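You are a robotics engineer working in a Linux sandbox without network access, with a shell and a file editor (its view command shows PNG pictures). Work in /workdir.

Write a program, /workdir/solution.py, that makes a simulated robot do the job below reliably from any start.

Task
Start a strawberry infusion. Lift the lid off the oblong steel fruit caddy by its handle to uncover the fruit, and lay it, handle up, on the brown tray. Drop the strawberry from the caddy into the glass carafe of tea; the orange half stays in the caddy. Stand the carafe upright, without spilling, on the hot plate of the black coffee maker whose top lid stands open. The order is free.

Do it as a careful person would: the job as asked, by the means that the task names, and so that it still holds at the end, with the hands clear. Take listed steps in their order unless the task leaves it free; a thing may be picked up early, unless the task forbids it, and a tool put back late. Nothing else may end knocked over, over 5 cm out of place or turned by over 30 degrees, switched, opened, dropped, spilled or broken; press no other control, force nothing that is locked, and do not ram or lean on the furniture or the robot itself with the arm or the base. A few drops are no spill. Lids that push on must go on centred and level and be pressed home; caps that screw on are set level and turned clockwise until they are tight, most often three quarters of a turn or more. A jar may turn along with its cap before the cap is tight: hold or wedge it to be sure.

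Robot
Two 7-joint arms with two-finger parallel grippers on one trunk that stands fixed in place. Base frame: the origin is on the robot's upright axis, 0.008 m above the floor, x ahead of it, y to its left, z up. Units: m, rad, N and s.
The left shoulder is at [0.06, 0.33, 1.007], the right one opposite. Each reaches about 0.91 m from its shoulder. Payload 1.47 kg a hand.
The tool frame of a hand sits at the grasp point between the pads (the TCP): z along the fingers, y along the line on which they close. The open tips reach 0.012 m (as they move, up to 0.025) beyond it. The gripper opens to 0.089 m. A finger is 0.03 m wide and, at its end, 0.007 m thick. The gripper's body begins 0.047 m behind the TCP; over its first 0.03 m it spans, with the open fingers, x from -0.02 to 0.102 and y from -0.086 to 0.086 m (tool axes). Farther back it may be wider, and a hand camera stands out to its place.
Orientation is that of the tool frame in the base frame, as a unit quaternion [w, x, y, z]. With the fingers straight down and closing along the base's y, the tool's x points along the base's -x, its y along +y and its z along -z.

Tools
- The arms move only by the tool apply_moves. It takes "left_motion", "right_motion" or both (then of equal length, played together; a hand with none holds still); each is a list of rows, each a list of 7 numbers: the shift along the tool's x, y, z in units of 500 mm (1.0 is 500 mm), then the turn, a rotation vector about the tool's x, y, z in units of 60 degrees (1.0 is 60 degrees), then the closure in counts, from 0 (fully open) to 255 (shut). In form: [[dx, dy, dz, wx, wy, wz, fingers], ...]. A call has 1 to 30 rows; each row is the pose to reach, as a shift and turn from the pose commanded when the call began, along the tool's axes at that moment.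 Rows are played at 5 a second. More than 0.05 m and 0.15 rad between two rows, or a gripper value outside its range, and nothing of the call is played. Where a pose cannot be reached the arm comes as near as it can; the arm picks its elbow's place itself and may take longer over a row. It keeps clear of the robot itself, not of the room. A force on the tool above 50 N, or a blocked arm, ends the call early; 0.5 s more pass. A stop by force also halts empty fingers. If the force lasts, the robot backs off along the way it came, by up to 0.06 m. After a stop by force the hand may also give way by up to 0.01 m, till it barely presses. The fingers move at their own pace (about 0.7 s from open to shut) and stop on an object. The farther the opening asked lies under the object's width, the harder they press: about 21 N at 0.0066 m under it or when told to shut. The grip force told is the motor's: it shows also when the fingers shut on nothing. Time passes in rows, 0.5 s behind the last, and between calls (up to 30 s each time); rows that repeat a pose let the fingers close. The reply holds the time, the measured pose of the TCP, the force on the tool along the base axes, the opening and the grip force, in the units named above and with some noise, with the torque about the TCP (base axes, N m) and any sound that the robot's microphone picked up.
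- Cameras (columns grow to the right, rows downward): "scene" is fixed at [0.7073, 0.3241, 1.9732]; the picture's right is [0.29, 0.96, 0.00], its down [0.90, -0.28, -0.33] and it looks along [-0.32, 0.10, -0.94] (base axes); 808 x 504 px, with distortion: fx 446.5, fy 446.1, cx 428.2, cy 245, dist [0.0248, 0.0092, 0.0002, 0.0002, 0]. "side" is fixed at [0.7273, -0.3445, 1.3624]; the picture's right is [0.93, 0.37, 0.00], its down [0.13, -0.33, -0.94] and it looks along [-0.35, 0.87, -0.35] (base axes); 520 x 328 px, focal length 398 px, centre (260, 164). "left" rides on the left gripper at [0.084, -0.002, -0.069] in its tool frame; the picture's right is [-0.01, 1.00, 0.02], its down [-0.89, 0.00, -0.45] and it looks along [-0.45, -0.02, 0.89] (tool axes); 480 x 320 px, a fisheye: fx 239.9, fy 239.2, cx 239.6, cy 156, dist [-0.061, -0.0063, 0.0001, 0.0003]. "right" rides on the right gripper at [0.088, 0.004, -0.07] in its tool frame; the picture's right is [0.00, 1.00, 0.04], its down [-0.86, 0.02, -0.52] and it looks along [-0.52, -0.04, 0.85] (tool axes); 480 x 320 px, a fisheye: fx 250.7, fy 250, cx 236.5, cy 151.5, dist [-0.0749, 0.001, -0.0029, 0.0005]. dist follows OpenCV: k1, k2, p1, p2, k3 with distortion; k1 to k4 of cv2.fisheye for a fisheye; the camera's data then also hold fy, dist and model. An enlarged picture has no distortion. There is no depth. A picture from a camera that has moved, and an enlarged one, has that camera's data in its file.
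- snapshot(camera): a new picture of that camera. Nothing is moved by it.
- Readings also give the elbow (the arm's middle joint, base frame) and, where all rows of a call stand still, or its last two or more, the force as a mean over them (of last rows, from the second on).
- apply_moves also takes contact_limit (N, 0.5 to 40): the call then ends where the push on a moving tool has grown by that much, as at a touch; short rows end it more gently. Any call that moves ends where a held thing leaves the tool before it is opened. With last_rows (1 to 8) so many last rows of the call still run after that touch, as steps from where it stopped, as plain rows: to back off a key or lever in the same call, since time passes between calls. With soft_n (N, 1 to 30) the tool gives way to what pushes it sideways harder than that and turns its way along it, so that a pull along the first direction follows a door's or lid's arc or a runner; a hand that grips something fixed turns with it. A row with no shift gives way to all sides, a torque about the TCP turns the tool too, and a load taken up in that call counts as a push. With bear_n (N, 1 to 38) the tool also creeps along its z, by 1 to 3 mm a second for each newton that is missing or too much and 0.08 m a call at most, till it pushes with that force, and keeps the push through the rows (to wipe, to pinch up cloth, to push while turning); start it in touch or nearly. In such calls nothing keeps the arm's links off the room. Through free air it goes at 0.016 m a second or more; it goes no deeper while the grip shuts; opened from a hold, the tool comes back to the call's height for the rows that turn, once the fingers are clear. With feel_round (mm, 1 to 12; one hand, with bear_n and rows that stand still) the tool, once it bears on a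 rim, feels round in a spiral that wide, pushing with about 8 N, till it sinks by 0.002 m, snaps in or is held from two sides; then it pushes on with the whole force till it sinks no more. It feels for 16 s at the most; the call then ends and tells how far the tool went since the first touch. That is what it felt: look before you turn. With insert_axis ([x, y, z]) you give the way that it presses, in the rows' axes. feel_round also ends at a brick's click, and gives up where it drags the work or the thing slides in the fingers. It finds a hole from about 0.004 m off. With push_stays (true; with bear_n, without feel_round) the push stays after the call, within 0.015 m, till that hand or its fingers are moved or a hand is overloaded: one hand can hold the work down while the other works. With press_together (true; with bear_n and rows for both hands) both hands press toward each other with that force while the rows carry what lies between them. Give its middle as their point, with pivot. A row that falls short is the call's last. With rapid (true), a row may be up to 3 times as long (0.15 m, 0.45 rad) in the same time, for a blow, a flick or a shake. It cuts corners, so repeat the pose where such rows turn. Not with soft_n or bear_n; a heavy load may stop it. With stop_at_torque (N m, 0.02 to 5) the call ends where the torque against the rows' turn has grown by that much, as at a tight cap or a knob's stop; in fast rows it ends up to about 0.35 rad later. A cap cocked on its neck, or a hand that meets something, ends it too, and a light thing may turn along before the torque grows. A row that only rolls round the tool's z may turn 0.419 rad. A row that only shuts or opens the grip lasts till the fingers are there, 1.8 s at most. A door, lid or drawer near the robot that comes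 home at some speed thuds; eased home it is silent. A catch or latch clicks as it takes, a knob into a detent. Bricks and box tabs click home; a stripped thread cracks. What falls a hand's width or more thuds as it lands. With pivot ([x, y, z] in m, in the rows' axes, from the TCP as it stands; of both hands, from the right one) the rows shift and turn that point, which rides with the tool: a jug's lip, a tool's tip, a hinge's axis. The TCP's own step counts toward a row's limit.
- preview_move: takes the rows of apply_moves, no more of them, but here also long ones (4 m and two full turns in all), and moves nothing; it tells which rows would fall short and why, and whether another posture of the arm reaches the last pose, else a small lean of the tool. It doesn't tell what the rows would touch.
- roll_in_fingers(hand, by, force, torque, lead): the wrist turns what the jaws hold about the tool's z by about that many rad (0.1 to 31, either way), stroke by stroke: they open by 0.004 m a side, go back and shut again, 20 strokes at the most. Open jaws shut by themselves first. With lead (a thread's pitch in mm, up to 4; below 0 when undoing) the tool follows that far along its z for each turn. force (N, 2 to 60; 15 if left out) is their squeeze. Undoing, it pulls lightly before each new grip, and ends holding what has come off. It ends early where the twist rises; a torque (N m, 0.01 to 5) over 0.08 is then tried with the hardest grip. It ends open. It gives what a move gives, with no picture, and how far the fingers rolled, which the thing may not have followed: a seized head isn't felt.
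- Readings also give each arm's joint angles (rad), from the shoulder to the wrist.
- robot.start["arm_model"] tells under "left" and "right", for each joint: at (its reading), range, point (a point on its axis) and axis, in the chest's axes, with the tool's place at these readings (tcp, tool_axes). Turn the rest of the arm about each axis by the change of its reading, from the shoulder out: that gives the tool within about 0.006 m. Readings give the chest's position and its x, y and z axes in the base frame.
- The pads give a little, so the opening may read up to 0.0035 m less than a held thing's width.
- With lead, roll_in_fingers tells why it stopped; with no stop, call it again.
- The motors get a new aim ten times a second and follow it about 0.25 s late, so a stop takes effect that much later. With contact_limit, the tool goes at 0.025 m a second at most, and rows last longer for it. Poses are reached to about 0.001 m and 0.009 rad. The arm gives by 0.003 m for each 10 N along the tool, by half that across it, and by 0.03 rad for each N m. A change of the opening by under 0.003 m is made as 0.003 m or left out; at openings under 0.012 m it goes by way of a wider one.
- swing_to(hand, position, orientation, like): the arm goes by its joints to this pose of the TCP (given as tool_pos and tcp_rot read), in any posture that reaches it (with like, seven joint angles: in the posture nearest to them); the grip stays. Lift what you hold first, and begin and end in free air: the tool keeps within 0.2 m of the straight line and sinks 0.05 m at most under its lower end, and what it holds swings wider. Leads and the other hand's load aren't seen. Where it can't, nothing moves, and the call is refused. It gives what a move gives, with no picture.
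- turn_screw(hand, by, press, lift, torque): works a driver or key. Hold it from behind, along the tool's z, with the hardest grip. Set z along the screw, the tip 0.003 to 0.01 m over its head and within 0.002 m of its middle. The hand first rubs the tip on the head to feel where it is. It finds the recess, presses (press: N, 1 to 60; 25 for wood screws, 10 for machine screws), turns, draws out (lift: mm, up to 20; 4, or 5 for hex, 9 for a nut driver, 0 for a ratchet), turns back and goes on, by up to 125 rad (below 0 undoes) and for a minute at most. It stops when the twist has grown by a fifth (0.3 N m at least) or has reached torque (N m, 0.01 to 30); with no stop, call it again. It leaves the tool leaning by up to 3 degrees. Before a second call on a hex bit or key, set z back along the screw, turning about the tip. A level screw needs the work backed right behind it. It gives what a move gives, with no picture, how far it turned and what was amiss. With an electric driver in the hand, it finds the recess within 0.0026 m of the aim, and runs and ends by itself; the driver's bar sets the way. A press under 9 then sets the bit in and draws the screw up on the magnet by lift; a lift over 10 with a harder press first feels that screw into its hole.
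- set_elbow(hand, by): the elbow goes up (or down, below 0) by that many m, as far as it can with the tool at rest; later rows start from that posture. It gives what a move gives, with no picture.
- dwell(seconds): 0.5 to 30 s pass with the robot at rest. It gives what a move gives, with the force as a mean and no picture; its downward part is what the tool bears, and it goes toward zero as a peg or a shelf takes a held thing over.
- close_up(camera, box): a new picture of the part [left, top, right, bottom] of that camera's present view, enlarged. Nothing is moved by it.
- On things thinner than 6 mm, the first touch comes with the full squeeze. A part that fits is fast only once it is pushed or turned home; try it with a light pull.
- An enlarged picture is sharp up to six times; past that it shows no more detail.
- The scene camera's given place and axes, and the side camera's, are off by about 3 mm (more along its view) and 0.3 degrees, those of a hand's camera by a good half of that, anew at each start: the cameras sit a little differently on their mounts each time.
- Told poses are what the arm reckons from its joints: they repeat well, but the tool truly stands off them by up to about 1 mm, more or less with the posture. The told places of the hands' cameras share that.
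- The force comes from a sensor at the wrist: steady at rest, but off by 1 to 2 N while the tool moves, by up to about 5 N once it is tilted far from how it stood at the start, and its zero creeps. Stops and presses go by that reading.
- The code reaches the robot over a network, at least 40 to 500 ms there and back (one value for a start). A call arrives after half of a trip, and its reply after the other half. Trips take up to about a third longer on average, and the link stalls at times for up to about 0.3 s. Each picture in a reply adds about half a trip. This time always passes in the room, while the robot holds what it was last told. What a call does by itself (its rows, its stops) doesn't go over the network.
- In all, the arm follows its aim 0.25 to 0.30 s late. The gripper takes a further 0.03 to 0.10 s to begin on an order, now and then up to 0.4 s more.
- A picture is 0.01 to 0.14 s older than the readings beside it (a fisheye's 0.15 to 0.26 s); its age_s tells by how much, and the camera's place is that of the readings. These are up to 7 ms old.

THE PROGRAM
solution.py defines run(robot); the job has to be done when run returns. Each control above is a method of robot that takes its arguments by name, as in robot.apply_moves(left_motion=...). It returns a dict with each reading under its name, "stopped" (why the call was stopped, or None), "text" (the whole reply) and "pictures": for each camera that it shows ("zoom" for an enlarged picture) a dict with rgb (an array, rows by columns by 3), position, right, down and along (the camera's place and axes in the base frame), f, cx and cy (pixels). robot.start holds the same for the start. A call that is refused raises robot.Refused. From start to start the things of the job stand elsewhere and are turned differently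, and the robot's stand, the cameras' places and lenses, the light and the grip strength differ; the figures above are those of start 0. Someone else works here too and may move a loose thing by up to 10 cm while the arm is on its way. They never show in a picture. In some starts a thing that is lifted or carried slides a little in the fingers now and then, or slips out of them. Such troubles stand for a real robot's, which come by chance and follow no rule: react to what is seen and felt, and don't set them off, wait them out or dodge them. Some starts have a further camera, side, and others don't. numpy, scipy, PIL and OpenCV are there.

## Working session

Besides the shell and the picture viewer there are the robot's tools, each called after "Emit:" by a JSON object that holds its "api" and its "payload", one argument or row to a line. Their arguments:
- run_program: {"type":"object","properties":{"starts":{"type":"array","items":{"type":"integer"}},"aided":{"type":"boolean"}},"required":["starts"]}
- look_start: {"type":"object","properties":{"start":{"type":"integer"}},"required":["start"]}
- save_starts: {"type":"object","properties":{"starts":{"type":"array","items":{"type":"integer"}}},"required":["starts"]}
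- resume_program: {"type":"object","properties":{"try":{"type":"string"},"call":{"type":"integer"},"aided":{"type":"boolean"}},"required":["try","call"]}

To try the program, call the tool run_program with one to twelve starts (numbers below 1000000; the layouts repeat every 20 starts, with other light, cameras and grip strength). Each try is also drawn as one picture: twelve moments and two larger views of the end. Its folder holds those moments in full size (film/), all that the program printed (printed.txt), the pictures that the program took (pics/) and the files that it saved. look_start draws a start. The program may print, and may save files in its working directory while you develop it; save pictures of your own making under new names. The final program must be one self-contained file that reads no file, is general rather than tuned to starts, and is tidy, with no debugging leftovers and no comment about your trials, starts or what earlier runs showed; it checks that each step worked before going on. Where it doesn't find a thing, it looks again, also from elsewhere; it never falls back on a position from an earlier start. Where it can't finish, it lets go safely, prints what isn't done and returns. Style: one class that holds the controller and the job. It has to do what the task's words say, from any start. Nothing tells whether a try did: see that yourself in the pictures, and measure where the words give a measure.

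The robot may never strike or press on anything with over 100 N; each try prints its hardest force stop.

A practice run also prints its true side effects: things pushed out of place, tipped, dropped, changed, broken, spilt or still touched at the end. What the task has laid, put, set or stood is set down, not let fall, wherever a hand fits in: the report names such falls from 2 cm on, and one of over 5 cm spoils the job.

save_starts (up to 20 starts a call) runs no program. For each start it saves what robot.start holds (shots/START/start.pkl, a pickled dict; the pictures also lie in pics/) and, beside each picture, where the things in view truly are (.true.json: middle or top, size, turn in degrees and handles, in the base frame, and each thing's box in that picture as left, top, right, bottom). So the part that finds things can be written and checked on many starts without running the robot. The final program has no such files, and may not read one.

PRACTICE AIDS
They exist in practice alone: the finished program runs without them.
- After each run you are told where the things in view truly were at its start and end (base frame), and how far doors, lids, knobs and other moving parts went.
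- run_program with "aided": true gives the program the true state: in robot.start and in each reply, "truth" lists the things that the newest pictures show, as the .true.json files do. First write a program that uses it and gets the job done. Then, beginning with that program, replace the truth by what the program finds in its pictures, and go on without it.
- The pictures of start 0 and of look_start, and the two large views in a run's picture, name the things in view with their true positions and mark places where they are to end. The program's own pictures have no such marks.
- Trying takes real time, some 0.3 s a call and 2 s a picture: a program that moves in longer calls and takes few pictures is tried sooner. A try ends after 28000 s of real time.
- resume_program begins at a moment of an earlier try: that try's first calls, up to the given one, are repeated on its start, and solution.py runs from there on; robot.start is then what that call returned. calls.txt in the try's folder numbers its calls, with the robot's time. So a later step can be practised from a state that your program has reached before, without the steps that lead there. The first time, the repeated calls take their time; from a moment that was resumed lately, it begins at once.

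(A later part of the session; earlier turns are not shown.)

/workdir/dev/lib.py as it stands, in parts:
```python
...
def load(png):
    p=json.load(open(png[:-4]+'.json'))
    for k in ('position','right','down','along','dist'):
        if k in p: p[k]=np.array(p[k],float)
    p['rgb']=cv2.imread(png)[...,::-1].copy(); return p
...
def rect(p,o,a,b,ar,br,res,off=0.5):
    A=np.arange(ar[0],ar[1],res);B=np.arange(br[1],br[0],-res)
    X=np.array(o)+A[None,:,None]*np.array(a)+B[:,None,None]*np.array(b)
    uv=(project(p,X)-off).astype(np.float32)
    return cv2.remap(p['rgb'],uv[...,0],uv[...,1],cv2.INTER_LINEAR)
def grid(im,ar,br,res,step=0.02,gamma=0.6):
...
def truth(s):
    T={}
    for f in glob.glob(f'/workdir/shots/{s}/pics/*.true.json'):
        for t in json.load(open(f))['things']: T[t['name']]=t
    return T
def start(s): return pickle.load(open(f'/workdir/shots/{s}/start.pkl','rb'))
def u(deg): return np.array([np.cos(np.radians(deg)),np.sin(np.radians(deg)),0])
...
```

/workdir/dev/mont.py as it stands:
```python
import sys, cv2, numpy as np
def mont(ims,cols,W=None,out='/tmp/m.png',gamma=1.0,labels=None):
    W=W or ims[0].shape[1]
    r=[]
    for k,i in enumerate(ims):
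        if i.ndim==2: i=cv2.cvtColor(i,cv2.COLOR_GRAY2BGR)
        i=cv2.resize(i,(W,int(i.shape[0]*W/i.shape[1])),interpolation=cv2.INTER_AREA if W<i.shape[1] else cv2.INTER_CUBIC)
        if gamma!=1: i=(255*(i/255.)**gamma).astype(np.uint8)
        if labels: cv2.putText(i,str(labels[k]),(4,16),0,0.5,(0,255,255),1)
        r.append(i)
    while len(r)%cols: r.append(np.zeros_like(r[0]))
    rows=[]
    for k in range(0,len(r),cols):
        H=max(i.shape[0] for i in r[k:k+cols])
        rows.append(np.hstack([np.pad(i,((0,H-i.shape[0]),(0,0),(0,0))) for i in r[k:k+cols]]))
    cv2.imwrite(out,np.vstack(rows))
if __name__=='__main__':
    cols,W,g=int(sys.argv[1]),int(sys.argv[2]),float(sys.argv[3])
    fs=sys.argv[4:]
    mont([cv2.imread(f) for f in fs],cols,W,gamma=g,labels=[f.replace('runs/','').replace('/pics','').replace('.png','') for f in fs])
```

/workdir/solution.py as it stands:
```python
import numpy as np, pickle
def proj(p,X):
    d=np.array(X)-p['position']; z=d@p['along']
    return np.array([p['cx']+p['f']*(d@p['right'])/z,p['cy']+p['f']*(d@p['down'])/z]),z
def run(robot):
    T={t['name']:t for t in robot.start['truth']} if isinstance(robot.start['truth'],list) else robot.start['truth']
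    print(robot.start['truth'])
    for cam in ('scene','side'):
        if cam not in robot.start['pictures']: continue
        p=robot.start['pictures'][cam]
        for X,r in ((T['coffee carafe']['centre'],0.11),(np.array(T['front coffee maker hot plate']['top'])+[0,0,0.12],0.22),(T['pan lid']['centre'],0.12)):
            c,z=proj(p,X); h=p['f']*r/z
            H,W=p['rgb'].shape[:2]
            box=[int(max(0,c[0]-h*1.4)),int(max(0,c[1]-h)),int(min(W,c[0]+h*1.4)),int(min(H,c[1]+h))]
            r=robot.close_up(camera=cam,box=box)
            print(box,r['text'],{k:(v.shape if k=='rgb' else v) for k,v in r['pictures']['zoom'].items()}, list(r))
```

View /tmp/m.png

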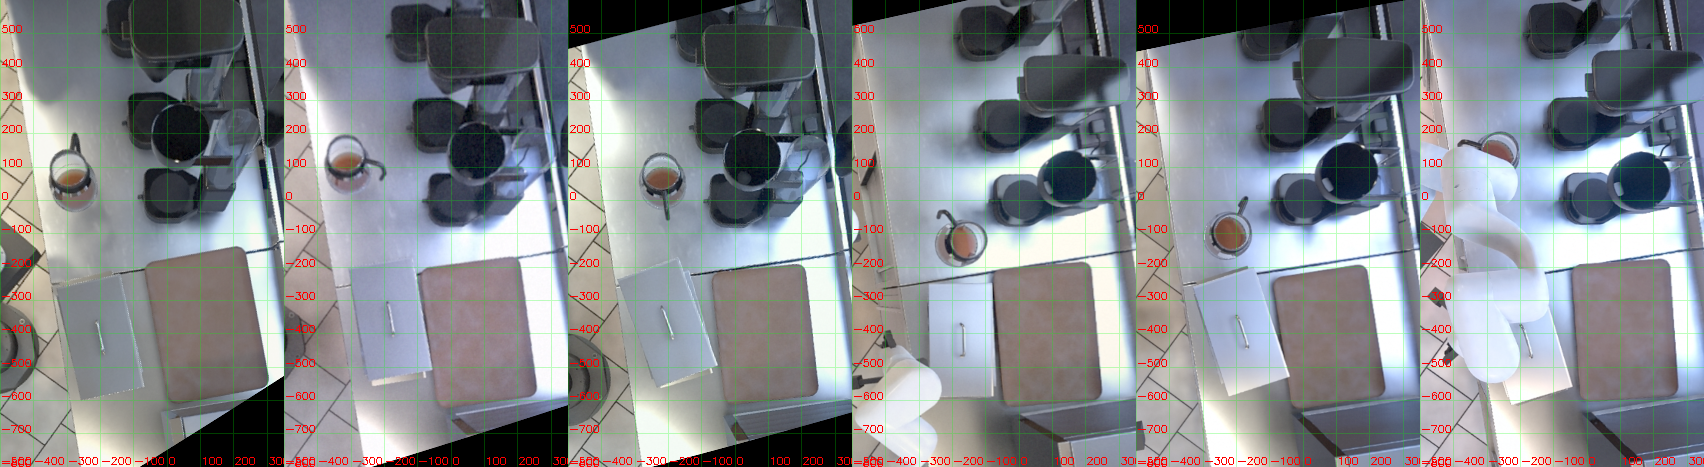

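```bash
cd /workdir; cat > dev/core0.py <<'E'
import numpy as np, cv2, pickle
from scipy.spatial.transform import Rotation as Rot
np.set_printoptions(precision=4,suppress=True,linewidth=200)
UP=np.array([0,0,1.])
def heading(a): return np.array([np.cos(a),np.sin(a),0.])
def aim(az,tilt,flip=False):
    """fingers lean by tilt from straight down toward az; camera on the far side unless flip"""
    h=heading(az); z=np.sin(tilt)*h-np.cos(tilt)*UP; x=np.cos(tilt)*h+np.sin(tilt)*UP
    if flip: x=-x
    return np.column_stack([x,np.cross(z,x),z])
def rz(a): return Rot.from_rotvec([0,0,a]).as_matrix()
class Core:
    def __init__(s,robot):
        s.robot=robot; s.state=dict(robot.start); s.grip={'left':0,'right':0}; s.T={}; s.upd(robot.start)
        s.model=robot.start.get('arm_model')
    def upd(s,r):
        for t in r.get('truth') or []: s.T[t['name']]=t
    def call(s,name,**kw):
        r=getattr(s.robot,name)(**kw); s.state.update(r); s.upd(r)
        if r['stopped']: print('STOP',name,r['stopped'])
        return r
    def pose(s,h):
        w,x,y,z=s.state[h+'_tcp_rot']; return np.array(s.state[h+'_tool_pos']),Rot.from_quat([x,y,z,w]).as_matrix()
    def q(s,h): return np.array(s.state[h+'_joint angles'])
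    def shoulder(s,h): return np.array(s.model[h]['point'][0])+s.state['chest position']
    def fk(s,h,q):
        m=s.model[h]; n=len(q); R=np.tile(np.eye(3),(n,1,1)); t=np.tile(np.array(s.state['chest position'],float),(n,1)); P=[];A=[]
        for i in range(7):
            p,a=np.array(m['point'][i]),np.array(m['axis'][i])
            P.append(R@p+t);A.append(R@a)
            R=R@Rot.from_rotvec(np.outer(q[:,i]-m['at'][i],a)).as_matrix(); t=P[-1]-R@p
        return R@np.array(m['tcp'])+t,R@np.array(m['tool_axes']).T,np.stack(P,1),np.stack(A,1)
    def ik(s,h,p,R,q,it=60):
        lo,hi=np.array(s.model[h]['range']).T
        for _ in range(it):
            x,M,P,A=s.fk(h,q)
            e=np.concatenate([p-x,0.3*Rot.from_matrix(R@M.transpose(0,2,1)).as_rotvec()],1)
            J=np.concatenate([np.cross(A,x[:,None]-P),0.3*A],2)
            Ji=J@np.linalg.inv(J.transpose(0,2,1)@J+2e-4*np.eye(6))
            z=np.zeros_like(q); z[:,2]=-0.2*q[:,2]*(_<it-10)
            d=(Ji@(e[...,None]-J.transpose(0,2,1)@z[...,None]))[...,0]+z
            q=np.clip(q+d/np.maximum(1,np.abs(d).max(1,keepdims=True)/0.4),lo+0.05,hi-0.05)
        return q,np.linalg.norm(e,axis=1)
    def posture(s,h,p,R):
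        sg=np.sign(s.model[h]['axis'][0][2]); d=p-0.2*R[:,2]-s.shoulder(h); az=np.arctan2(d[1],d[0])
        seeds=np.array([[sg*az,0,0,1.3,a,1.0,b] for a in (-1,0,1) for b in (-2.5,-1.2,0,1.2,2.5)],float)
        q,e=s.ik(h,p,R,seeds); c=e*1000+np.abs(q[:,4])+np.abs(q[:,2])+0.1*np.abs(q[:,6])
        i=np.argmin(c); return q[i],e[i]
    def swing(s,h,p,R):
        q,e=s.posture(h,p,R); x,y,z,w=Rot.from_matrix(R).as_quat()
        try: s.call('swing_to',hand=h,position=list(map(float,p)),orientation=[w,x,y,z],like=list(map(float,q)))
        except s.robot.Refused as ex: print('REFUSED',ex)
        print('swing',h,p,'ik',q,round(e,4),'got',s.q(h),s.state['time_s'])
    def move(s,h,way,v=0.2,w=0.6,grip=None,**kw):
        if grip is not None: s.grip[h]=grip
        p0,R0=s.pose(h); poses=[]
        for p,R in way:
            R=R0 if R is None else R; rv=Rot.from_matrix(R0.T@R).as_rotvec()
            n=max(1,int(np.ceil(max(np.linalg.norm(p-p0)/(v/5),np.linalg.norm(rv)/(w/5)))))
            poses+=[(p0+(p-p0)*k/n,R0@Rot.from_rotvec(rv*k/n).as_matrix()) for k in range(1,n+1)]; p0,R0=p,R
        for i in range(0,len(poses),30):
            p0,R0=s.pose(h)
            rows=[[*map(float,R0.T@(p-p0)/0.5),*map(float,Rot.from_matrix(R0.T@R).as_rotvec()/(np.pi/3)),s.grip[h]] for p,R in poses[i:i+30]]
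            r=s.call('apply_moves',**{h+'_motion':rows},**kw)
            if r['stopped']: break
        return r
    def fingers(s,h,g,n=3):
        s.grip[h]=g; return s.call('apply_moves',**{h+'_motion':[[0,0,0,0,0,0,g]]*n})
    def rep(s,h,tag,*names):
        print(tag,'t',s.state['time_s'],'p',s.pose(h)[0],'F',s.state[h+'_contact_force'],'M',s.state[h+'_torque'],'gap',s.state[h+'_finger_gap'],s.state[h+'_gripper_force'],'q',s.q(h))
        for n in names: print('    ',{k:v for k,v in s.T.get(n,{}).items() if k!='box'})
    def az(s,h,p): d=np.array(p)-s.shoulder(h); return np.arctan2(d[1],d[0])
    def view(s,h,target,az,pitch,dist,flip=False):
        R=aim(az,pitch+(-0.5 if flip else 0.5),flip); d=aim(az,pitch)[:,2]
        return np.array(target)-dist*d-R@[0.086,0,-0.07],R
E
cat > dev/e1.py <<'E'
def run(robot):
    c=Core(robot); h='left'; D=np.radians
    P=c.T['front coffee maker hot plate']; o=np.array(P['top']); y=D(P['yaw']+90)
    car=c.T['coffee carafe']; ha=D(car['yaw']+180); ax=np.array(car['centre'])-0.0275*heading(ha); ax[2]=car['foot_top_z'][0]
    c.swing(h,*c.view(h,ax+0.13*UP,c.az(h,ax),D(10),0.3)); c.call('snapshot',camera=h)
    r=c.move(h,[c.view(h,o+0.1*UP,y+0.5,D(55),0.38)]); print(r['text'],list(r['pictures']))
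    c.call('close_up',camera=h,box=[90,60,390,260])
    r=c.move(h,[c.view(h,o+0.1*UP,y-0.8,D(55),0.38)])
    c.call('close_up',camera=h,box=[90,60,390,260])
    for tilt,r_,z_ in ((45,0.102,0.118),(80,0.114,0.085),(0,0.092,0.122)):
        car=c.T['coffee carafe']; ha=D(car['yaw']+180); ax=np.array(car['centre'])-0.0275*heading(ha); ax[2]=car['foot_top_z'][0]
        R=aim(ha+np.pi,D(tilt)); g=ax+r_*heading(ha)+z_*UP
        c.move(h,[(g-0.06*R[:,2]+0.08*UP,R),(g-0.06*R[:,2],R)],grip=110); c.rep(h,'pre')
        c.move(h,[(g,R)],v=0.08); c.rep(h,'at','coffee carafe')
        c.fingers(h,255); c.rep(h,'shut','coffee carafe')
        c.call('snapshot',camera='side')
        c.move(h,[(g+0.015*UP,R)],v=0.03); c.call('dwell',seconds=1); c.rep(h,'lift','coffee carafe')
        c.move(h,[(g+0.03*UP,R)],v=0.03); c.call('dwell',seconds=5);c.call('snapshot',camera='side'); c.rep(h,'lift','coffee carafe')
        r=c.move(h,[(g,R)],v=0.03); c.rep(h,'down','coffee carafe')
        c.fingers(h,110); c.move(h,[(g-0.06*R[:,2],R)]); c.rep(h,'free','coffee carafe')
E
cat dev/core0.py dev/e1.py > solution.py
```

```text
(no output)
```

Emit:
{"api": "run_program", "payload": {
  "starts": [7],
  "aided": true
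}}

```text
start 7: the program ran to its end; ended at 74 s after 42 calls; force stops 0; side effects: none; picture: runs/003_start7/film.png
truly, at the start (base frame, m): pan lid middle [0.604, -0.122, 0.977], turned -9.0 degrees; serving tray middle [0.914, -0.195, 0.869], turned 88.0 degrees; coffee carafe middle [0.672, 0.191, 0.927], turned -25.0 degrees; front coffee maker hot plate top [0.886, 0.205, 0.894], turned -100.0 degrees
truly, at the end (base frame, m): pan lid middle [0.604, -0.122, 0.977], turned -9.0 degrees; serving tray middle [0.914, -0.195, 0.869], turned 88.0 degrees; coffee carafe middle [0.673, 0.191, 0.927], turned -25.0 degrees; front coffee maker hot plate top [0.886, 0.205, 0.894], turned -100.0 degrees; front coffee maker switch middle [0.8, 0.221, 0.874], turned to -0.0 degrees (shut 0.0, open 44.0); middle coffee maker switch middle [0.795, 0.444, 0.874], turned to -0.0 degrees (shut 0.0, open 44.0); coffee filter middle [0.88, 0.431, 1.088], turned -98.0 degrees; front coffee maker middle [0.936, 0.196, 1.004], turned -100.0 degrees; food pan middle [0.601, -0.126, 0.91], turned -9.0 degrees; middle coffee maker lid middle [0.932, 0.424, 1.157], turned to -0.0 degrees (shut 0.0, open 100.0); middle coffee maker middle [0.93, 0.424, 1.004], turned -98.0 degrees
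truly, parts that move: front coffee maker switch turns from 0 (shut) to 44 (open) degrees: -0 at the start, -0 to -0 on the way, -0 at the end; middle coffee maker lid turns from 0 (shut) to 100 (open) degrees: -0 at the start, -0 to -0 on the way, -0 at the end; middle coffee maker switch turns from 0 (shut) to 44 (open) degrees: -0 at the start, -0 to -0 on the way, -0 at the end; back coffee maker lid turns from 0 (shut) to 100 (open) degrees: -0 at the start, -0 to -0 on the way, -0 at the end; back coffee maker switch turns from 0 (shut) to 44 (open) degrees: -0 at the start, -0 to -0 on the way, -0 at the end
p [0.5935 0.2276 0.9462] F [-1.0, -0.8, 0.4] M [0.03, -0.19, 0.06] gap 0.0136 27.9 q [-1.513  1.607  1.468  2.41  -2.974  0.478  1.351]
     {'name': 'coffee carafe', 'centre': [0.672, 0.19, 0.927], 'size': [0.184, 0.129, 0.134], 'yaw': -25.0, 'tilt': 0, 'foot_top_z': [0.86, 0.995]}
free t 52.7 p [0.5396 0.2524 0.956 ] F [-0.5, -0.4, -0.1] M [0.01, -0.06, 0.06] gap 0.0505 0.1 q [-1.733  1.527  1.492  2.583 -2.882  0.428  1.323]
     {'name': 'coffee carafe', 'centre': [0.672, 0.191, 0.927], 'size': [0.184, 0.129, 0.134], 'yaw': -25.0, 'tilt': 0, 'foot_top_z': [0.86, 0.994]}
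pre t 56.4 p [0.6142 0.2167 1.0417] F [0.3, 0.0, -0.1] M [0.0, 0.04, 0.0] gap 0.0505 0.1 q [-0.688  0.675  1.342  1.396 -0.658  1.567  0.154]
at t 57.8 p [0.6135 0.2187 0.982 ] F [-0.1, -0.2, -0.1] M [0.04, -0.02, 0.01] gap 0.0505 0.0 q [-0.738  0.7    1.311  1.557 -0.677  1.415  0.188]
     {'name': 'coffee carafe', 'centre': [0.672, 0.191, 0.927], 'size': [0.184, 0.129, 0.134], 'yaw': -25.0, 'tilt': 0, 'foot_top_z': [0.86, 0.994]}
shut t 59.5 p [0.6134 0.2185 0.9822] F [-0.3, -0.5, 0.6] M [0.21, 0.16, -0.01] gap 0.0139 28.1 q [-0.74   0.7    1.312  1.559 -0.679  1.415  0.188]
     {'name': 'coffee carafe', 'centre': [0.673, 0.191, 0.927], 'size': [0.184, 0.129, 0.134], 'yaw': -25.0, 'tilt': 0, 'foot_top_z': [0.86, 0.994]}
lift t 62.5 p [0.613  0.2192 0.9963] F [-0.3, 0.3, -1.9] M [0.02, 0.03, 0.01] gap 0.0139 27.6 q [-0.733  0.686  1.316  1.525 -0.661  1.447  0.176]
     {'name': 'coffee carafe', 'centre': [0.669, 0.193, 0.934], 'size': [0.184, 0.129, 0.134], 'yaw': -25.0, 'tilt': 5, 'foot_top_z': [0.858, 1.01]}
lift t 69.3 p [0.6141 0.2175 1.0128] F [0.1, 0.0, -2.4] M [0.06, 0.04, 0.03] gap 0.0139 27.5 q [-0.716  0.686  1.332  1.478 -0.67   1.496  0.18 ]
     {'name': 'coffee carafe', 'centre': [0.665, 0.194, 0.942], 'size': [0.184, 0.129, 0.134], 'yaw': -25.0, 'tilt': 13, 'foot_top_z': [0.856, 1.027]}
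down t 71.3 p [0.6134 0.2186 0.9822] F [0.1, 0.0, 0.5] M [-0.09, 0.14, 0.03] gap 0.0139 27.8 q [-0.738  0.703  1.314  1.555 -0.682  1.419  0.183]
     {'name': 'coffee carafe', 'centre': [0.673, 0.191, 0.927], 'size': [0.184, 0.129, 0.134], 'yaw': -25.0, 'tilt': 0, 'foot_top_z': [0.86, 0.994]}
free t 74.0 p [0.6131 0.218  1.0417] F [-0.1, 0.2, -0.4] M [-0.02, -0.02, 0.01] gap 0.0505 0.1 q [-0.703  0.667  1.349  1.412 -0.651  1.555  0.162]
     {'name': 'coffee carafe', 'centre': [0.673, 0.191, 0.927], 'size': [0.184, 0.129, 0.134], 'yaw': -25.0, 'tilt': 0, 'foot_top_z': [0.86, 0.994]}
```

```bash
cd /workdir; sed "s/'name': 'coffee carafe', //; s/'size': .0.184, 0.129, 0.134.,//" runs/003_start7/printed.txt | head -42 | cut -c1-220; ls runs/003_start7/pics/*.png | xargs -n1 basename | tr '\n' ' '
```

```text
swing left [0.6234 0.1968 1.1771] ik [ 0.2327 -0.1277  0.      1.8696 -0.0002  0.7254  0.0002] 0.0 got [ 0.305 -0.124 -0.07   1.862 -0.007  0.731  0.002] 3.5
time_s: 6.0
left_tool_pos: [0.6485, 0.125, 1.1192]
left_tcp_rot: [-0.108, 0.732, 0.123, 0.661]
left_contact_force: [-0.6, 0.2, 0.4]
left_torque: [-0.03, -0.02, -0.05]
left_finger_gap: 0.0887
left_gripper_force: 0.1
left_joint angles: [0.136, 0.075, 0.459, 2.042, -1.868, 0.983, 2.159]
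left_elbow: [0.1251, 0.298, 1.2962]
right_tool_pos: [0.2905, -0.1352, 1.2742]
right_tcp_rot: [0.0, 0.0, 1.0, -0.001]
right_contact_force: [-0.3, 0.1, 0.0]
right_torque: [0.0, -0.02, -0.01]
right_finger_gap: 0.0887
right_gripper_force: 0.1
right_joint angles: [0.829, -0.339, -0.082, 1.454, -0.031, 2.026, -2.403]
right_elbow: [0.0309, -0.3681, 1.3009]
left joints allow a turn about the tool's z of: [5.061, -0.873]
chest position: [-0.0001, 0.0001, 1.007]
chest axes: [[1.0, 0.0, 0.0001], [0.0, 1.0, 0.0], [-0.0001, 0.0, 1.0]] []
pre t 14.2 p [0.5648 0.2408 1.0199] F [-0.4, -0.5, 0.1] M [0.06, -0.02, 0.05] gap 0.0508 0.1 q [-1.672  0.901  1.887  2.395 -1.29   0.55   0.553]
at t 15.6 p [0.6045 0.2222 0.9787] F [-0.3, -0.4, 0.3] M [0.05, -0.01, 0.04] gap 0.0508 0.2 q [-1.433  0.81   1.632  2.283 -1.422  0.426  0.672]
     {'centre': [0.672, 0.191, 0.927],  'yaw': -25.0, 'tilt': 0, 'foot_top_z': [0.86, 0.994]}
shut t 17.2 p [0.6044 0.222  0.9786] F [-0.3, -0.4, 0.5] M [0.16, 0.14, 0.08] gap 0.0136 28.5 q [-1.433  0.81   1.632  2.283 -1.422  0.426  0.672]
     {'centre': [0.672, 0.191, 0.927],  'yaw': -25.0, 'tilt': 0, 'foot_top_z': [0.86, 0.994]}
lift t 20.6 p [0.6045 0.2225 0.9926] F [-0.1, -0.2, -5.1] M [0.19, 0.39, 0.0] gap 0.0136 28.0 q [-1.456  0.815  1.677  2.278 -1.374  0.454  0.634]
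     {'centre': [0.671, 0.191, 0.941],  'yaw': -25.0, 'tilt': 0, 'foot_top_z': [0.873, 1.009]}
lift t 27.4 p [0.6043 0.2222 1.0076] F [0.0, -0.5, -4.9] M [0.23, 0.41, 0.03] gap 0.0136 27.7 q [-1.477  0.819  1.724  2.271 -1.332  0.482  0.614]
     {'centre': [0.671, 0.192, 0.956],  'yaw': -25.0, 'tilt': 0, 'foot_top_z': [0.888, 1.024]}
down t 29.2 p [0.605  0.2224 0.9793] F [-0.1, -0.1, -2.9] M [0.07, 0.23, 0.02] gap 0.0136 27.8 q [-1.435  0.81   1.632  2.283 -1.445  0.419  0.686]
     {'centre': [0.672, 0.191, 0.928],  'yaw': -25.0, 'tilt': 0, 'foot_top_z': [0.86, 0.995]}
free t 31.9 p [0.5663 0.2404 1.0211] F [-0.3, -0.8, -0.1] M [0.05, -0.04, 0.06] gap 0.0505 0.0 q [-1.677  0.88   1.887  2.393 -1.285  0.531  0.559]
     {'centre': [0.672, 0.191, 0.927],  'yaw': -25.0, 'tilt': 0, 'foot_top_z': [0.86, 0.994]}
pre t 34.3 p [0.5399 0.2518 0.9543] F [-0.2, -0.5, 0.0] M [0.01, -0.05, 0.05] gap 0.0505 0.0 q [-1.735  1.562  1.475  2.581 -2.927  0.424  1.333]
at t 35.7 p [0.5933 0.2276 0.945 ] F [-0.3, -0.5, -0.1] M [0.0, -0.06, 0.06] gap 0.0505 0.1 q [-1.513  1.602  1.471  2.414 -2.927  0.487  1.312]
     {'centre': [0.672, 0.191, 0.927],  'yaw': -25.0, 'tilt': 0, 'foot_top_z': [0.86, 0.994]}
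shut t 37.4 p [0.593  0.2278 0.9452] F [0.6, -0.8, 0.5] M [0.12, -0.02, 0.03] gap 0.0136 28.0 q [-1.513  1.602  1.471  2.414 -2.927  0.487  1.312]
     {'centre': [0.672, 0.191, 0.927],  'yaw': -25.0, 'tilt': 0, 'foot_top_z': [0.86, 0.994]}
lift t 40.3 p [0.5935 0.2278 0.9604] F [-0.3, -0.5, -3.6] M [0.14, 0.2, 0.08] gap 0.0136 28.0 q [-1.515  1.587  1.504  2.419 -2.892  0.489  1.307]
     {'centre': [0.671, 0.192, 0.934],  'yaw': -25.0, 'tilt': 6, 'foot_top_z': [0.858, 1.01]}
lift t 47.2 p [0.594  0.2277 0.9745] F [-0.3, -0.3, -3.7] M [0.13, 0.18, 0.04] gap 0.0136 28.4 q [-1.515  1.564  1.536  2.416 -2.845  0.476  1.3  ]
000_left.png 000_right.png 000_scene.png 000_side.png 002_left.png 005_zoom.png 008_zoom.png 013_side.png 019_side.png 027_side.png 034_side.png 043_side.png 050_side.png 
```

```bash
cd /workdir; p=runs/003_start7/pics; python3 dev/mont.py 3 540 0.65 $p/002_left.png $p/005_zoom.png $p/008_zoom.png $p/013_side.png $p/027_side.png $p/043_side.png; cat $p/005_zoom.json; python3 -c "
import cv2;print(cv2.imread('$p/005_zoom.png').shape, cv2.imread('runs/003_start7/film.png').shape)"; ls runs/003_start7/film
```

```text
{"position": [0.5938, 0.1064, 1.2081], "right": [0.3847, -0.9227, 0.0241], "down": [-0.5546, -0.2519, -0.7931], "along": [0.7378, 0.2917, -0.6086], "f": 261.9, "cx": 217.7, "cy": 225.3, "age_s": 0.191}(480, 480, 3) (1000, 1280, 3)
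00_0s.png
01_6s.png
02_11s.png
03_17s.png
04_27s.png
05_34s.png
06_47s.png
07_53s.png
08_58s.png
09_64s.png
10_69s.png
11_74s.png
```

View /tmp/m.png

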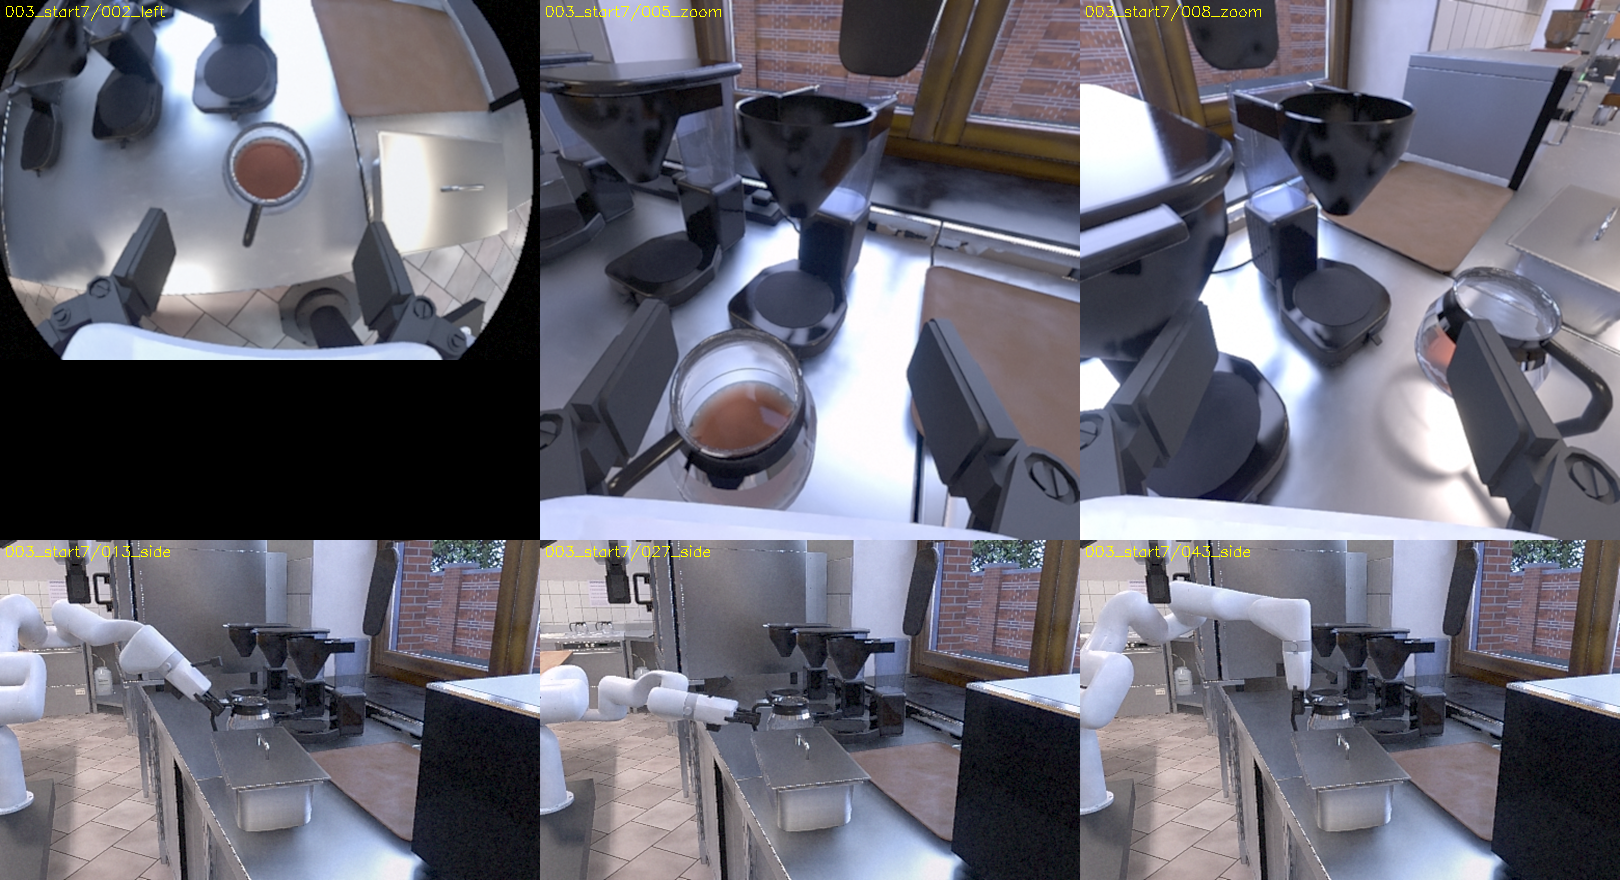

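View /workdir/runs/003_start7/film.png

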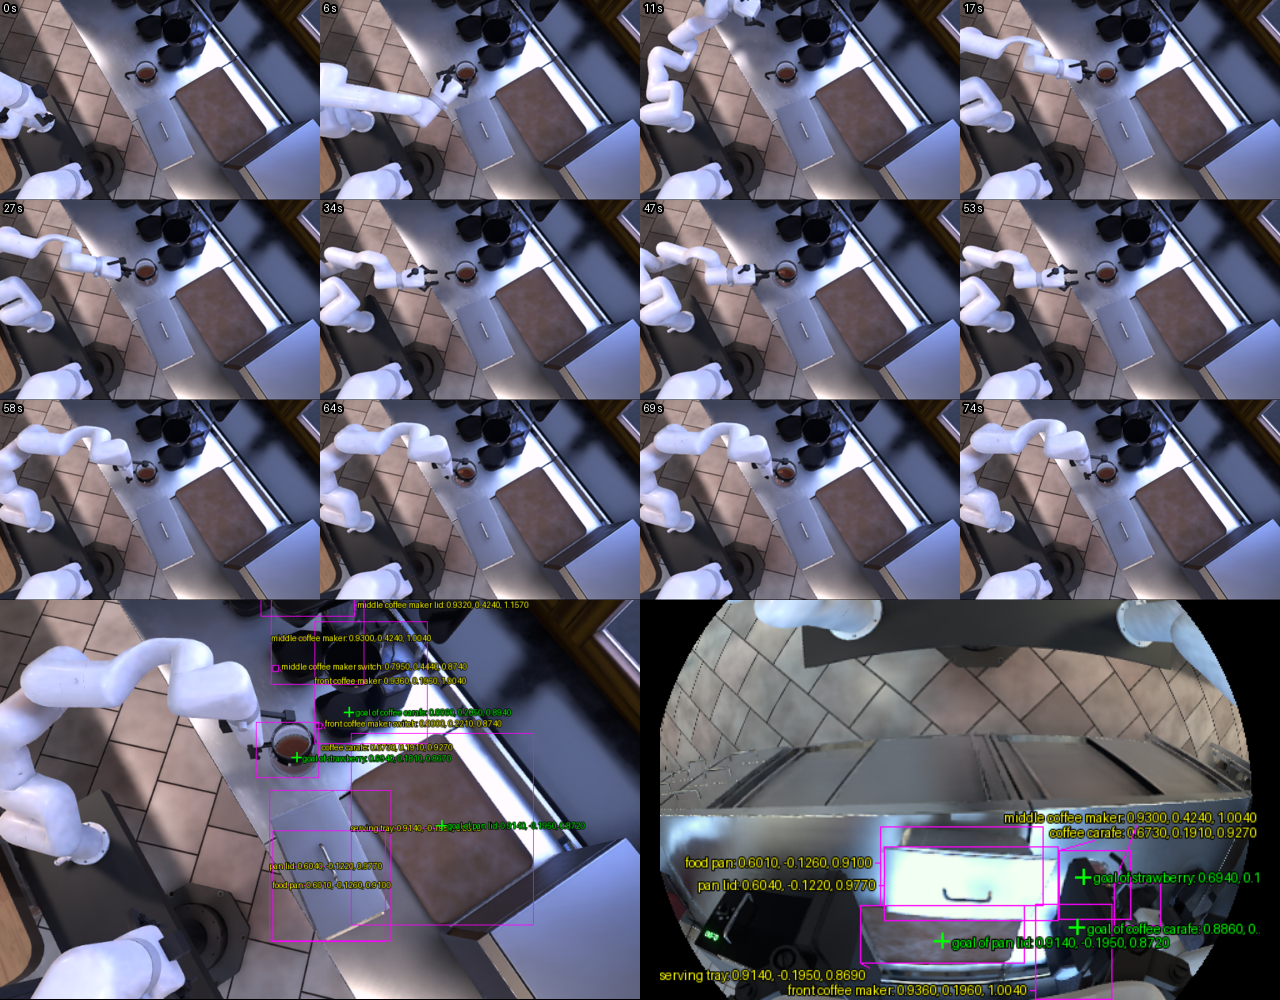

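```bash
cd /workdir; cat > /tmp/a.py <<'E'
import sys; sys.path.insert(0,'/workdir/dev')
from lib import *
ims=[]
T=truth(7); P=T['front coffee maker hot plate']; o=np.array(P['top']); y=P['yaw']+90
A,B,C=[load(f'runs/003_start7/pics/{n}.png') for n in ('005_zoom','008_zoom','002_left')]
ar,br=(-0.11,0.17),(-0.1,0.1); res=0.0005
for p in (A,B,C): ims.append(grid(rect(p,o,u(y),u(y+90),ar,br,res),ar,br,res,0.02,0.45))
for p in (A,B): ims.append(grid(rect(p,o+0.252*Z,u(y),u(y+90),ar,br,res),ar,br,res,0.02,0.45))
c=T['coffee carafe']; h=-u(c['yaw']); a=np.array(c['centre'])-0.0275*h; a[2]=c['foot_top_z'][0]
ims.append(grid(rect(C,a+0.134*Z,h,np.cross(Z,h),ar,br,res),ar,br,res,0.02,0.8))
br=(-0.04,0.27)
ims.append(grid(rect(B,o,u(y),Z,ar,br,res),ar,br,res,0.02,0.45))
ims.append(grid(rect(load('runs/003_start7/pics/013_side.png'),o,u(y),Z,ar,br,res),ar,br,res,0.02,0.45))
ims.append(grid(rect(B,a,h,Z,ar,br,res),ar,br,res,0.02,0.7))
mont(ims,3)
E
python3 /tmp/a.py
```

```text
(no output)
```

View /tmp/m.png

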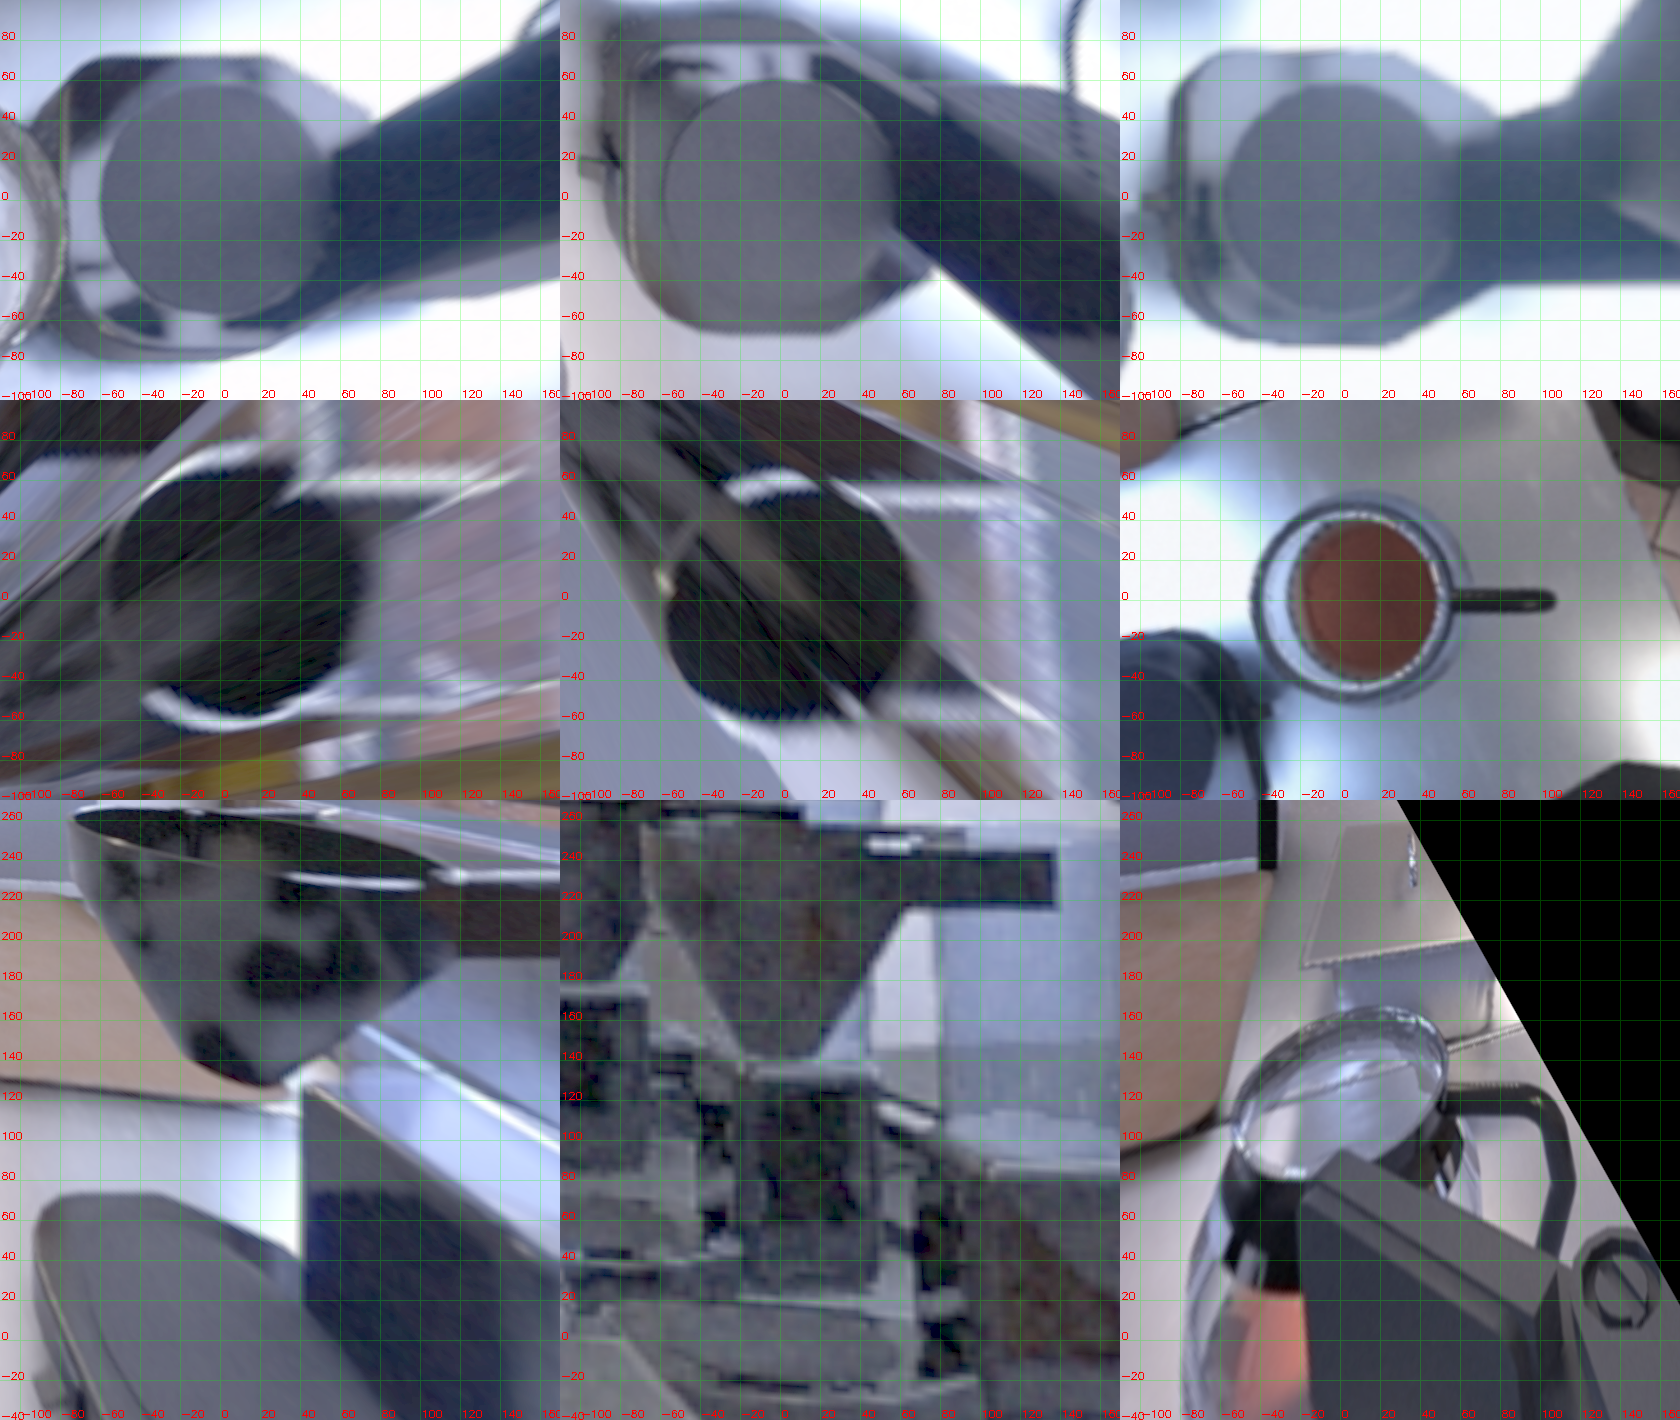

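```bash
cd /workdir; cat > dev/e2.py <<'E'
def run(robot):
    c=Core(robot); h='left'; D=np.radians
    def car():
        t=c.T['coffee carafe']; ha=D(t['yaw']+180); ax=np.array(t['centre'])-0.023*heading(ha); ax[2]=t['foot_top_z'][0]; return ax,ha,t
    ax,ha,t=car()
    c.swing(h,ax+0.25*UP+0.1*heading(ha),aim(ha+np.pi,D(20)))
    def W(R):
        c.call('dwell',seconds=0.5); return np.r_[c.state[h+'_contact_force'][2],R.T@c.state[h+'_torque']]
    for tilt,r_,z_ in ((45,98,118),(60,98,115),(60,98,110),(60,100,103),(55,106,120),(30,98,118),(15,98,116),(0,98,116),(0,100,105),(0,72,122),(-25,88,118),(45,102,106),(45,108,90),(75,107,82),(75,100,108),(45,94,122)):
        ax,ha,t=car(); R=aim(ha+np.pi,D(tilt)); g=ax+r_/1000*heading(ha)+z_/1000*UP
        c.move(h,[(g-0.06*R[:,2],R)],grip=110); c.move(h,[(g,R)],v=0.08); w0=W(R)
        c.fingers(h,255); gap=c.state[h+'_finger_gap']
        c.move(h,[(g+0.012*UP,R)],v=0.03); w1=W(R); t1=car()[2]['tilt']
        c.move(h,[(g+0.012*UP,aim(ha+np.pi,D(tilt-11)))],w=0.1); w2=W(R); t2=car()[2]['tilt']
        print(tilt,r_,z_,'gap',gap,c.state[h+'_gripper_force'],'lift',w1-w0,t1,'press',w2-w0,t2)
        c.move(h,[(g+0.001*UP,R)],v=0.03,w=0.2); c.fingers(h,110); c.move(h,[(g-0.06*R[:,2],R)])
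    c.move(h,[(ax+0.24*UP,R)])
    c.swing(h,ax+0.25*UP,aim(0,0))
    for tilt,r_,z_ in ((0,48,138),(0,48,130),(25,48,134),(0,48,122)):
        ax,ha,t=car(); R=aim(0,D(tilt)); g=ax+r_/1000*R[:,1]+z_/1000*UP
        c.move(h,[(g-0.06*R[:,2],R)],grip=150); c.move(h,[(g,R)],v=0.08); w0=W(R)
        c.fingers(h,255); gap=c.state[h+'_finger_gap']; w2=W(R); t0=car()[2]
        c.move(h,[(g+0.03*UP,R)],v=0.03); w1=W(R); t1=car()[2]
        print('rim',tilt,r_,z_,'gap',gap,c.state[h+'_gripper_force'],'shut',w2-w0,t0['tilt'],'lift',w1-w0,t1['tilt'],t1['foot_top_z'],np.array(t1['centre'])-t['centre'])
        c.move(h,[(g+0.001*UP,R)],v=0.03,w=0.2); c.fingers(h,150); c.move(h,[(g-0.06*R[:,2],R)])
E
cat dev/core0.py dev/e2.py > solution.py
```

```text
(no output)
```

Emit:
{"api": "run_program", "payload": {
  "starts": [7],
  "aided": true
}}

```text
start 7: the program crashed; ended at 165 s after 119 calls; force stops 0; side effects: none; picture: runs/004_start7/film.png
truly, at the start (base frame, m): pan lid middle [0.604, -0.122, 0.977], turned -9.0 degrees; serving tray middle [0.914, -0.195, 0.869], turned 88.0 degrees; coffee carafe middle [0.672, 0.191, 0.927], turned -25.0 degrees; front coffee maker hot plate top [0.886, 0.205, 0.894], turned -100.0 degrees
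truly, at the end (base frame, m): pan lid middle [0.604, -0.122, 0.977], turned -9.0 degrees; serving tray middle [0.914, -0.195, 0.869], turned 88.0 degrees; coffee carafe middle [0.689, 0.179, 0.927], turned -24.0 degrees; front coffee maker hot plate top [0.886, 0.205, 0.894], turned -100.0 degrees; front coffee maker switch middle [0.8, 0.221, 0.874], turned to -0.0 degrees (shut 0.0, open 44.0); middle coffee maker switch middle [0.795, 0.444, 0.874], turned to -0.0 degrees (shut 0.0, open 44.0); food pan middle [0.601, -0.126, 0.91], turned -9.0 degrees; front coffee maker middle [0.936, 0.196, 1.004], turned -100.0 degrees; middle coffee maker middle [0.93, 0.424, 1.004], turned -98.0 degrees; middle coffee maker lid middle [0.932, 0.424, 1.157], turned to -0.0 degrees (shut 0.0, open 100.0)
truly, parts that move: front coffee maker switch turns from 0 (shut) to 44 (open) degrees: -0 at the start, -0 to -0 on the way, -0 at the end; middle coffee maker switch turns from 0 (shut) to 44 (open) degrees: -0 at the start, -0 to -0 on the way, -0 at the end; middle coffee maker lid turns from 0 (shut) to 100 (open) degrees: -0 at the start, -0 to -0 on the way, -0 at the end
swing left [0.6022 0.2235 1.11  ] ik [ 0.1598 -0.0136  0.      1.7599  0.1072  1.0612 -0.3133] 0.0 got [ 0.354 -0.012 -0.195  1.759  0.106  1.061 -0.312] 3.2
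45 98 118 gap 0.0136 28.2 lift [-5.     -0.0213 -0.4477  0.007 ] 1 press [1.4    0.0359 0.3498 0.0076] 6
60 98 115 gap 0.0136 28.3 lift [-4.8     0.0001 -0.4966  0.0001] 1 press [ 2.3    -0.0336  0.3933  0.0018] 6
60 98 110 gap 0.0136 27.8 lift [-5.1     0.0184 -0.3842  0.0118] 3 press [2.     0.0582 0.4223 0.0409] 6
60 100 103 gap 0.0136 27.1 lift [-4.9    -0.0401 -0.4392 -0.0095] 3 press [ 1.     -0.0365  0.4652  0.0167] 6
55 106 120 gap 0.0139 27.8 lift [-4.9     0.0351 -0.505  -0.0022] 1 press [ 2.6    -0.0577  0.4108  0.0048] 6
30 98 118 gap 0.0136 27.9 lift [-5.     -0.0437 -0.4259  0.0094] 3 press [ 1.2     0.008   0.3625 -0.0069] 6
15 98 116 gap 0.0139 27.9 lift [-2.6    -0.0131 -0.0942  0.0069] 4 press [-1.1     0.0361  0.1396 -0.011 ] 5
0 98 116 gap 0.0 22.2 lift [ 0.1     0.0713  0.0109 -0.01  ] 0 press [-0.2     0.0344  0.0502 -0.01  ] 0
STOP apply_moves stopped in row 3 (left hand): the held thing left the tool; the commanded pose is now the measured one
0 100 105 gap 0.0 18.1 lift [ 2.3    -0.0187  0.0308  0.    ] 0 press [ 2.1    -0.0048  0.0133 -0.02  ] 0
0 72 122 gap 0.0 22.2 lift [ 0.4    -0.0437 -0.0243  0.01  ] 0 press [ 0.5    -0.0163 -0.0365  0.01  ] 0
Traceback (most recent call last):
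  File "solution.py", line 89, in run
    c.move(h,[(g+0.012*UP,aim(ha+np.pi,D(tilt-11)))],w=0.1); w2=W(R); t2=car()[2]['tilt']
    ~~~~~~^^^^^^^^^^^^^^^^^^^^^^^^^^^^^^^^^^^^^^^^^^^^^^^^^
  File "solution.py", line 64, in move
    r=s.call('apply_moves',**{h+'_motion':rows},**kw)
  File "solution.py", line 19, in call
    r=getattr(s.robot,name)(**kw); s.state.update(r); s.upd(r)
Refused: row 1 steps farther than a row can; nothing moved
```

```bash
cd /workdir; python3 dev/mont.py 4 400 0.8 runs/004_start7/film/0[4-9]*.png runs/004_start7/film/1*.png
```

```text
(no output)
```

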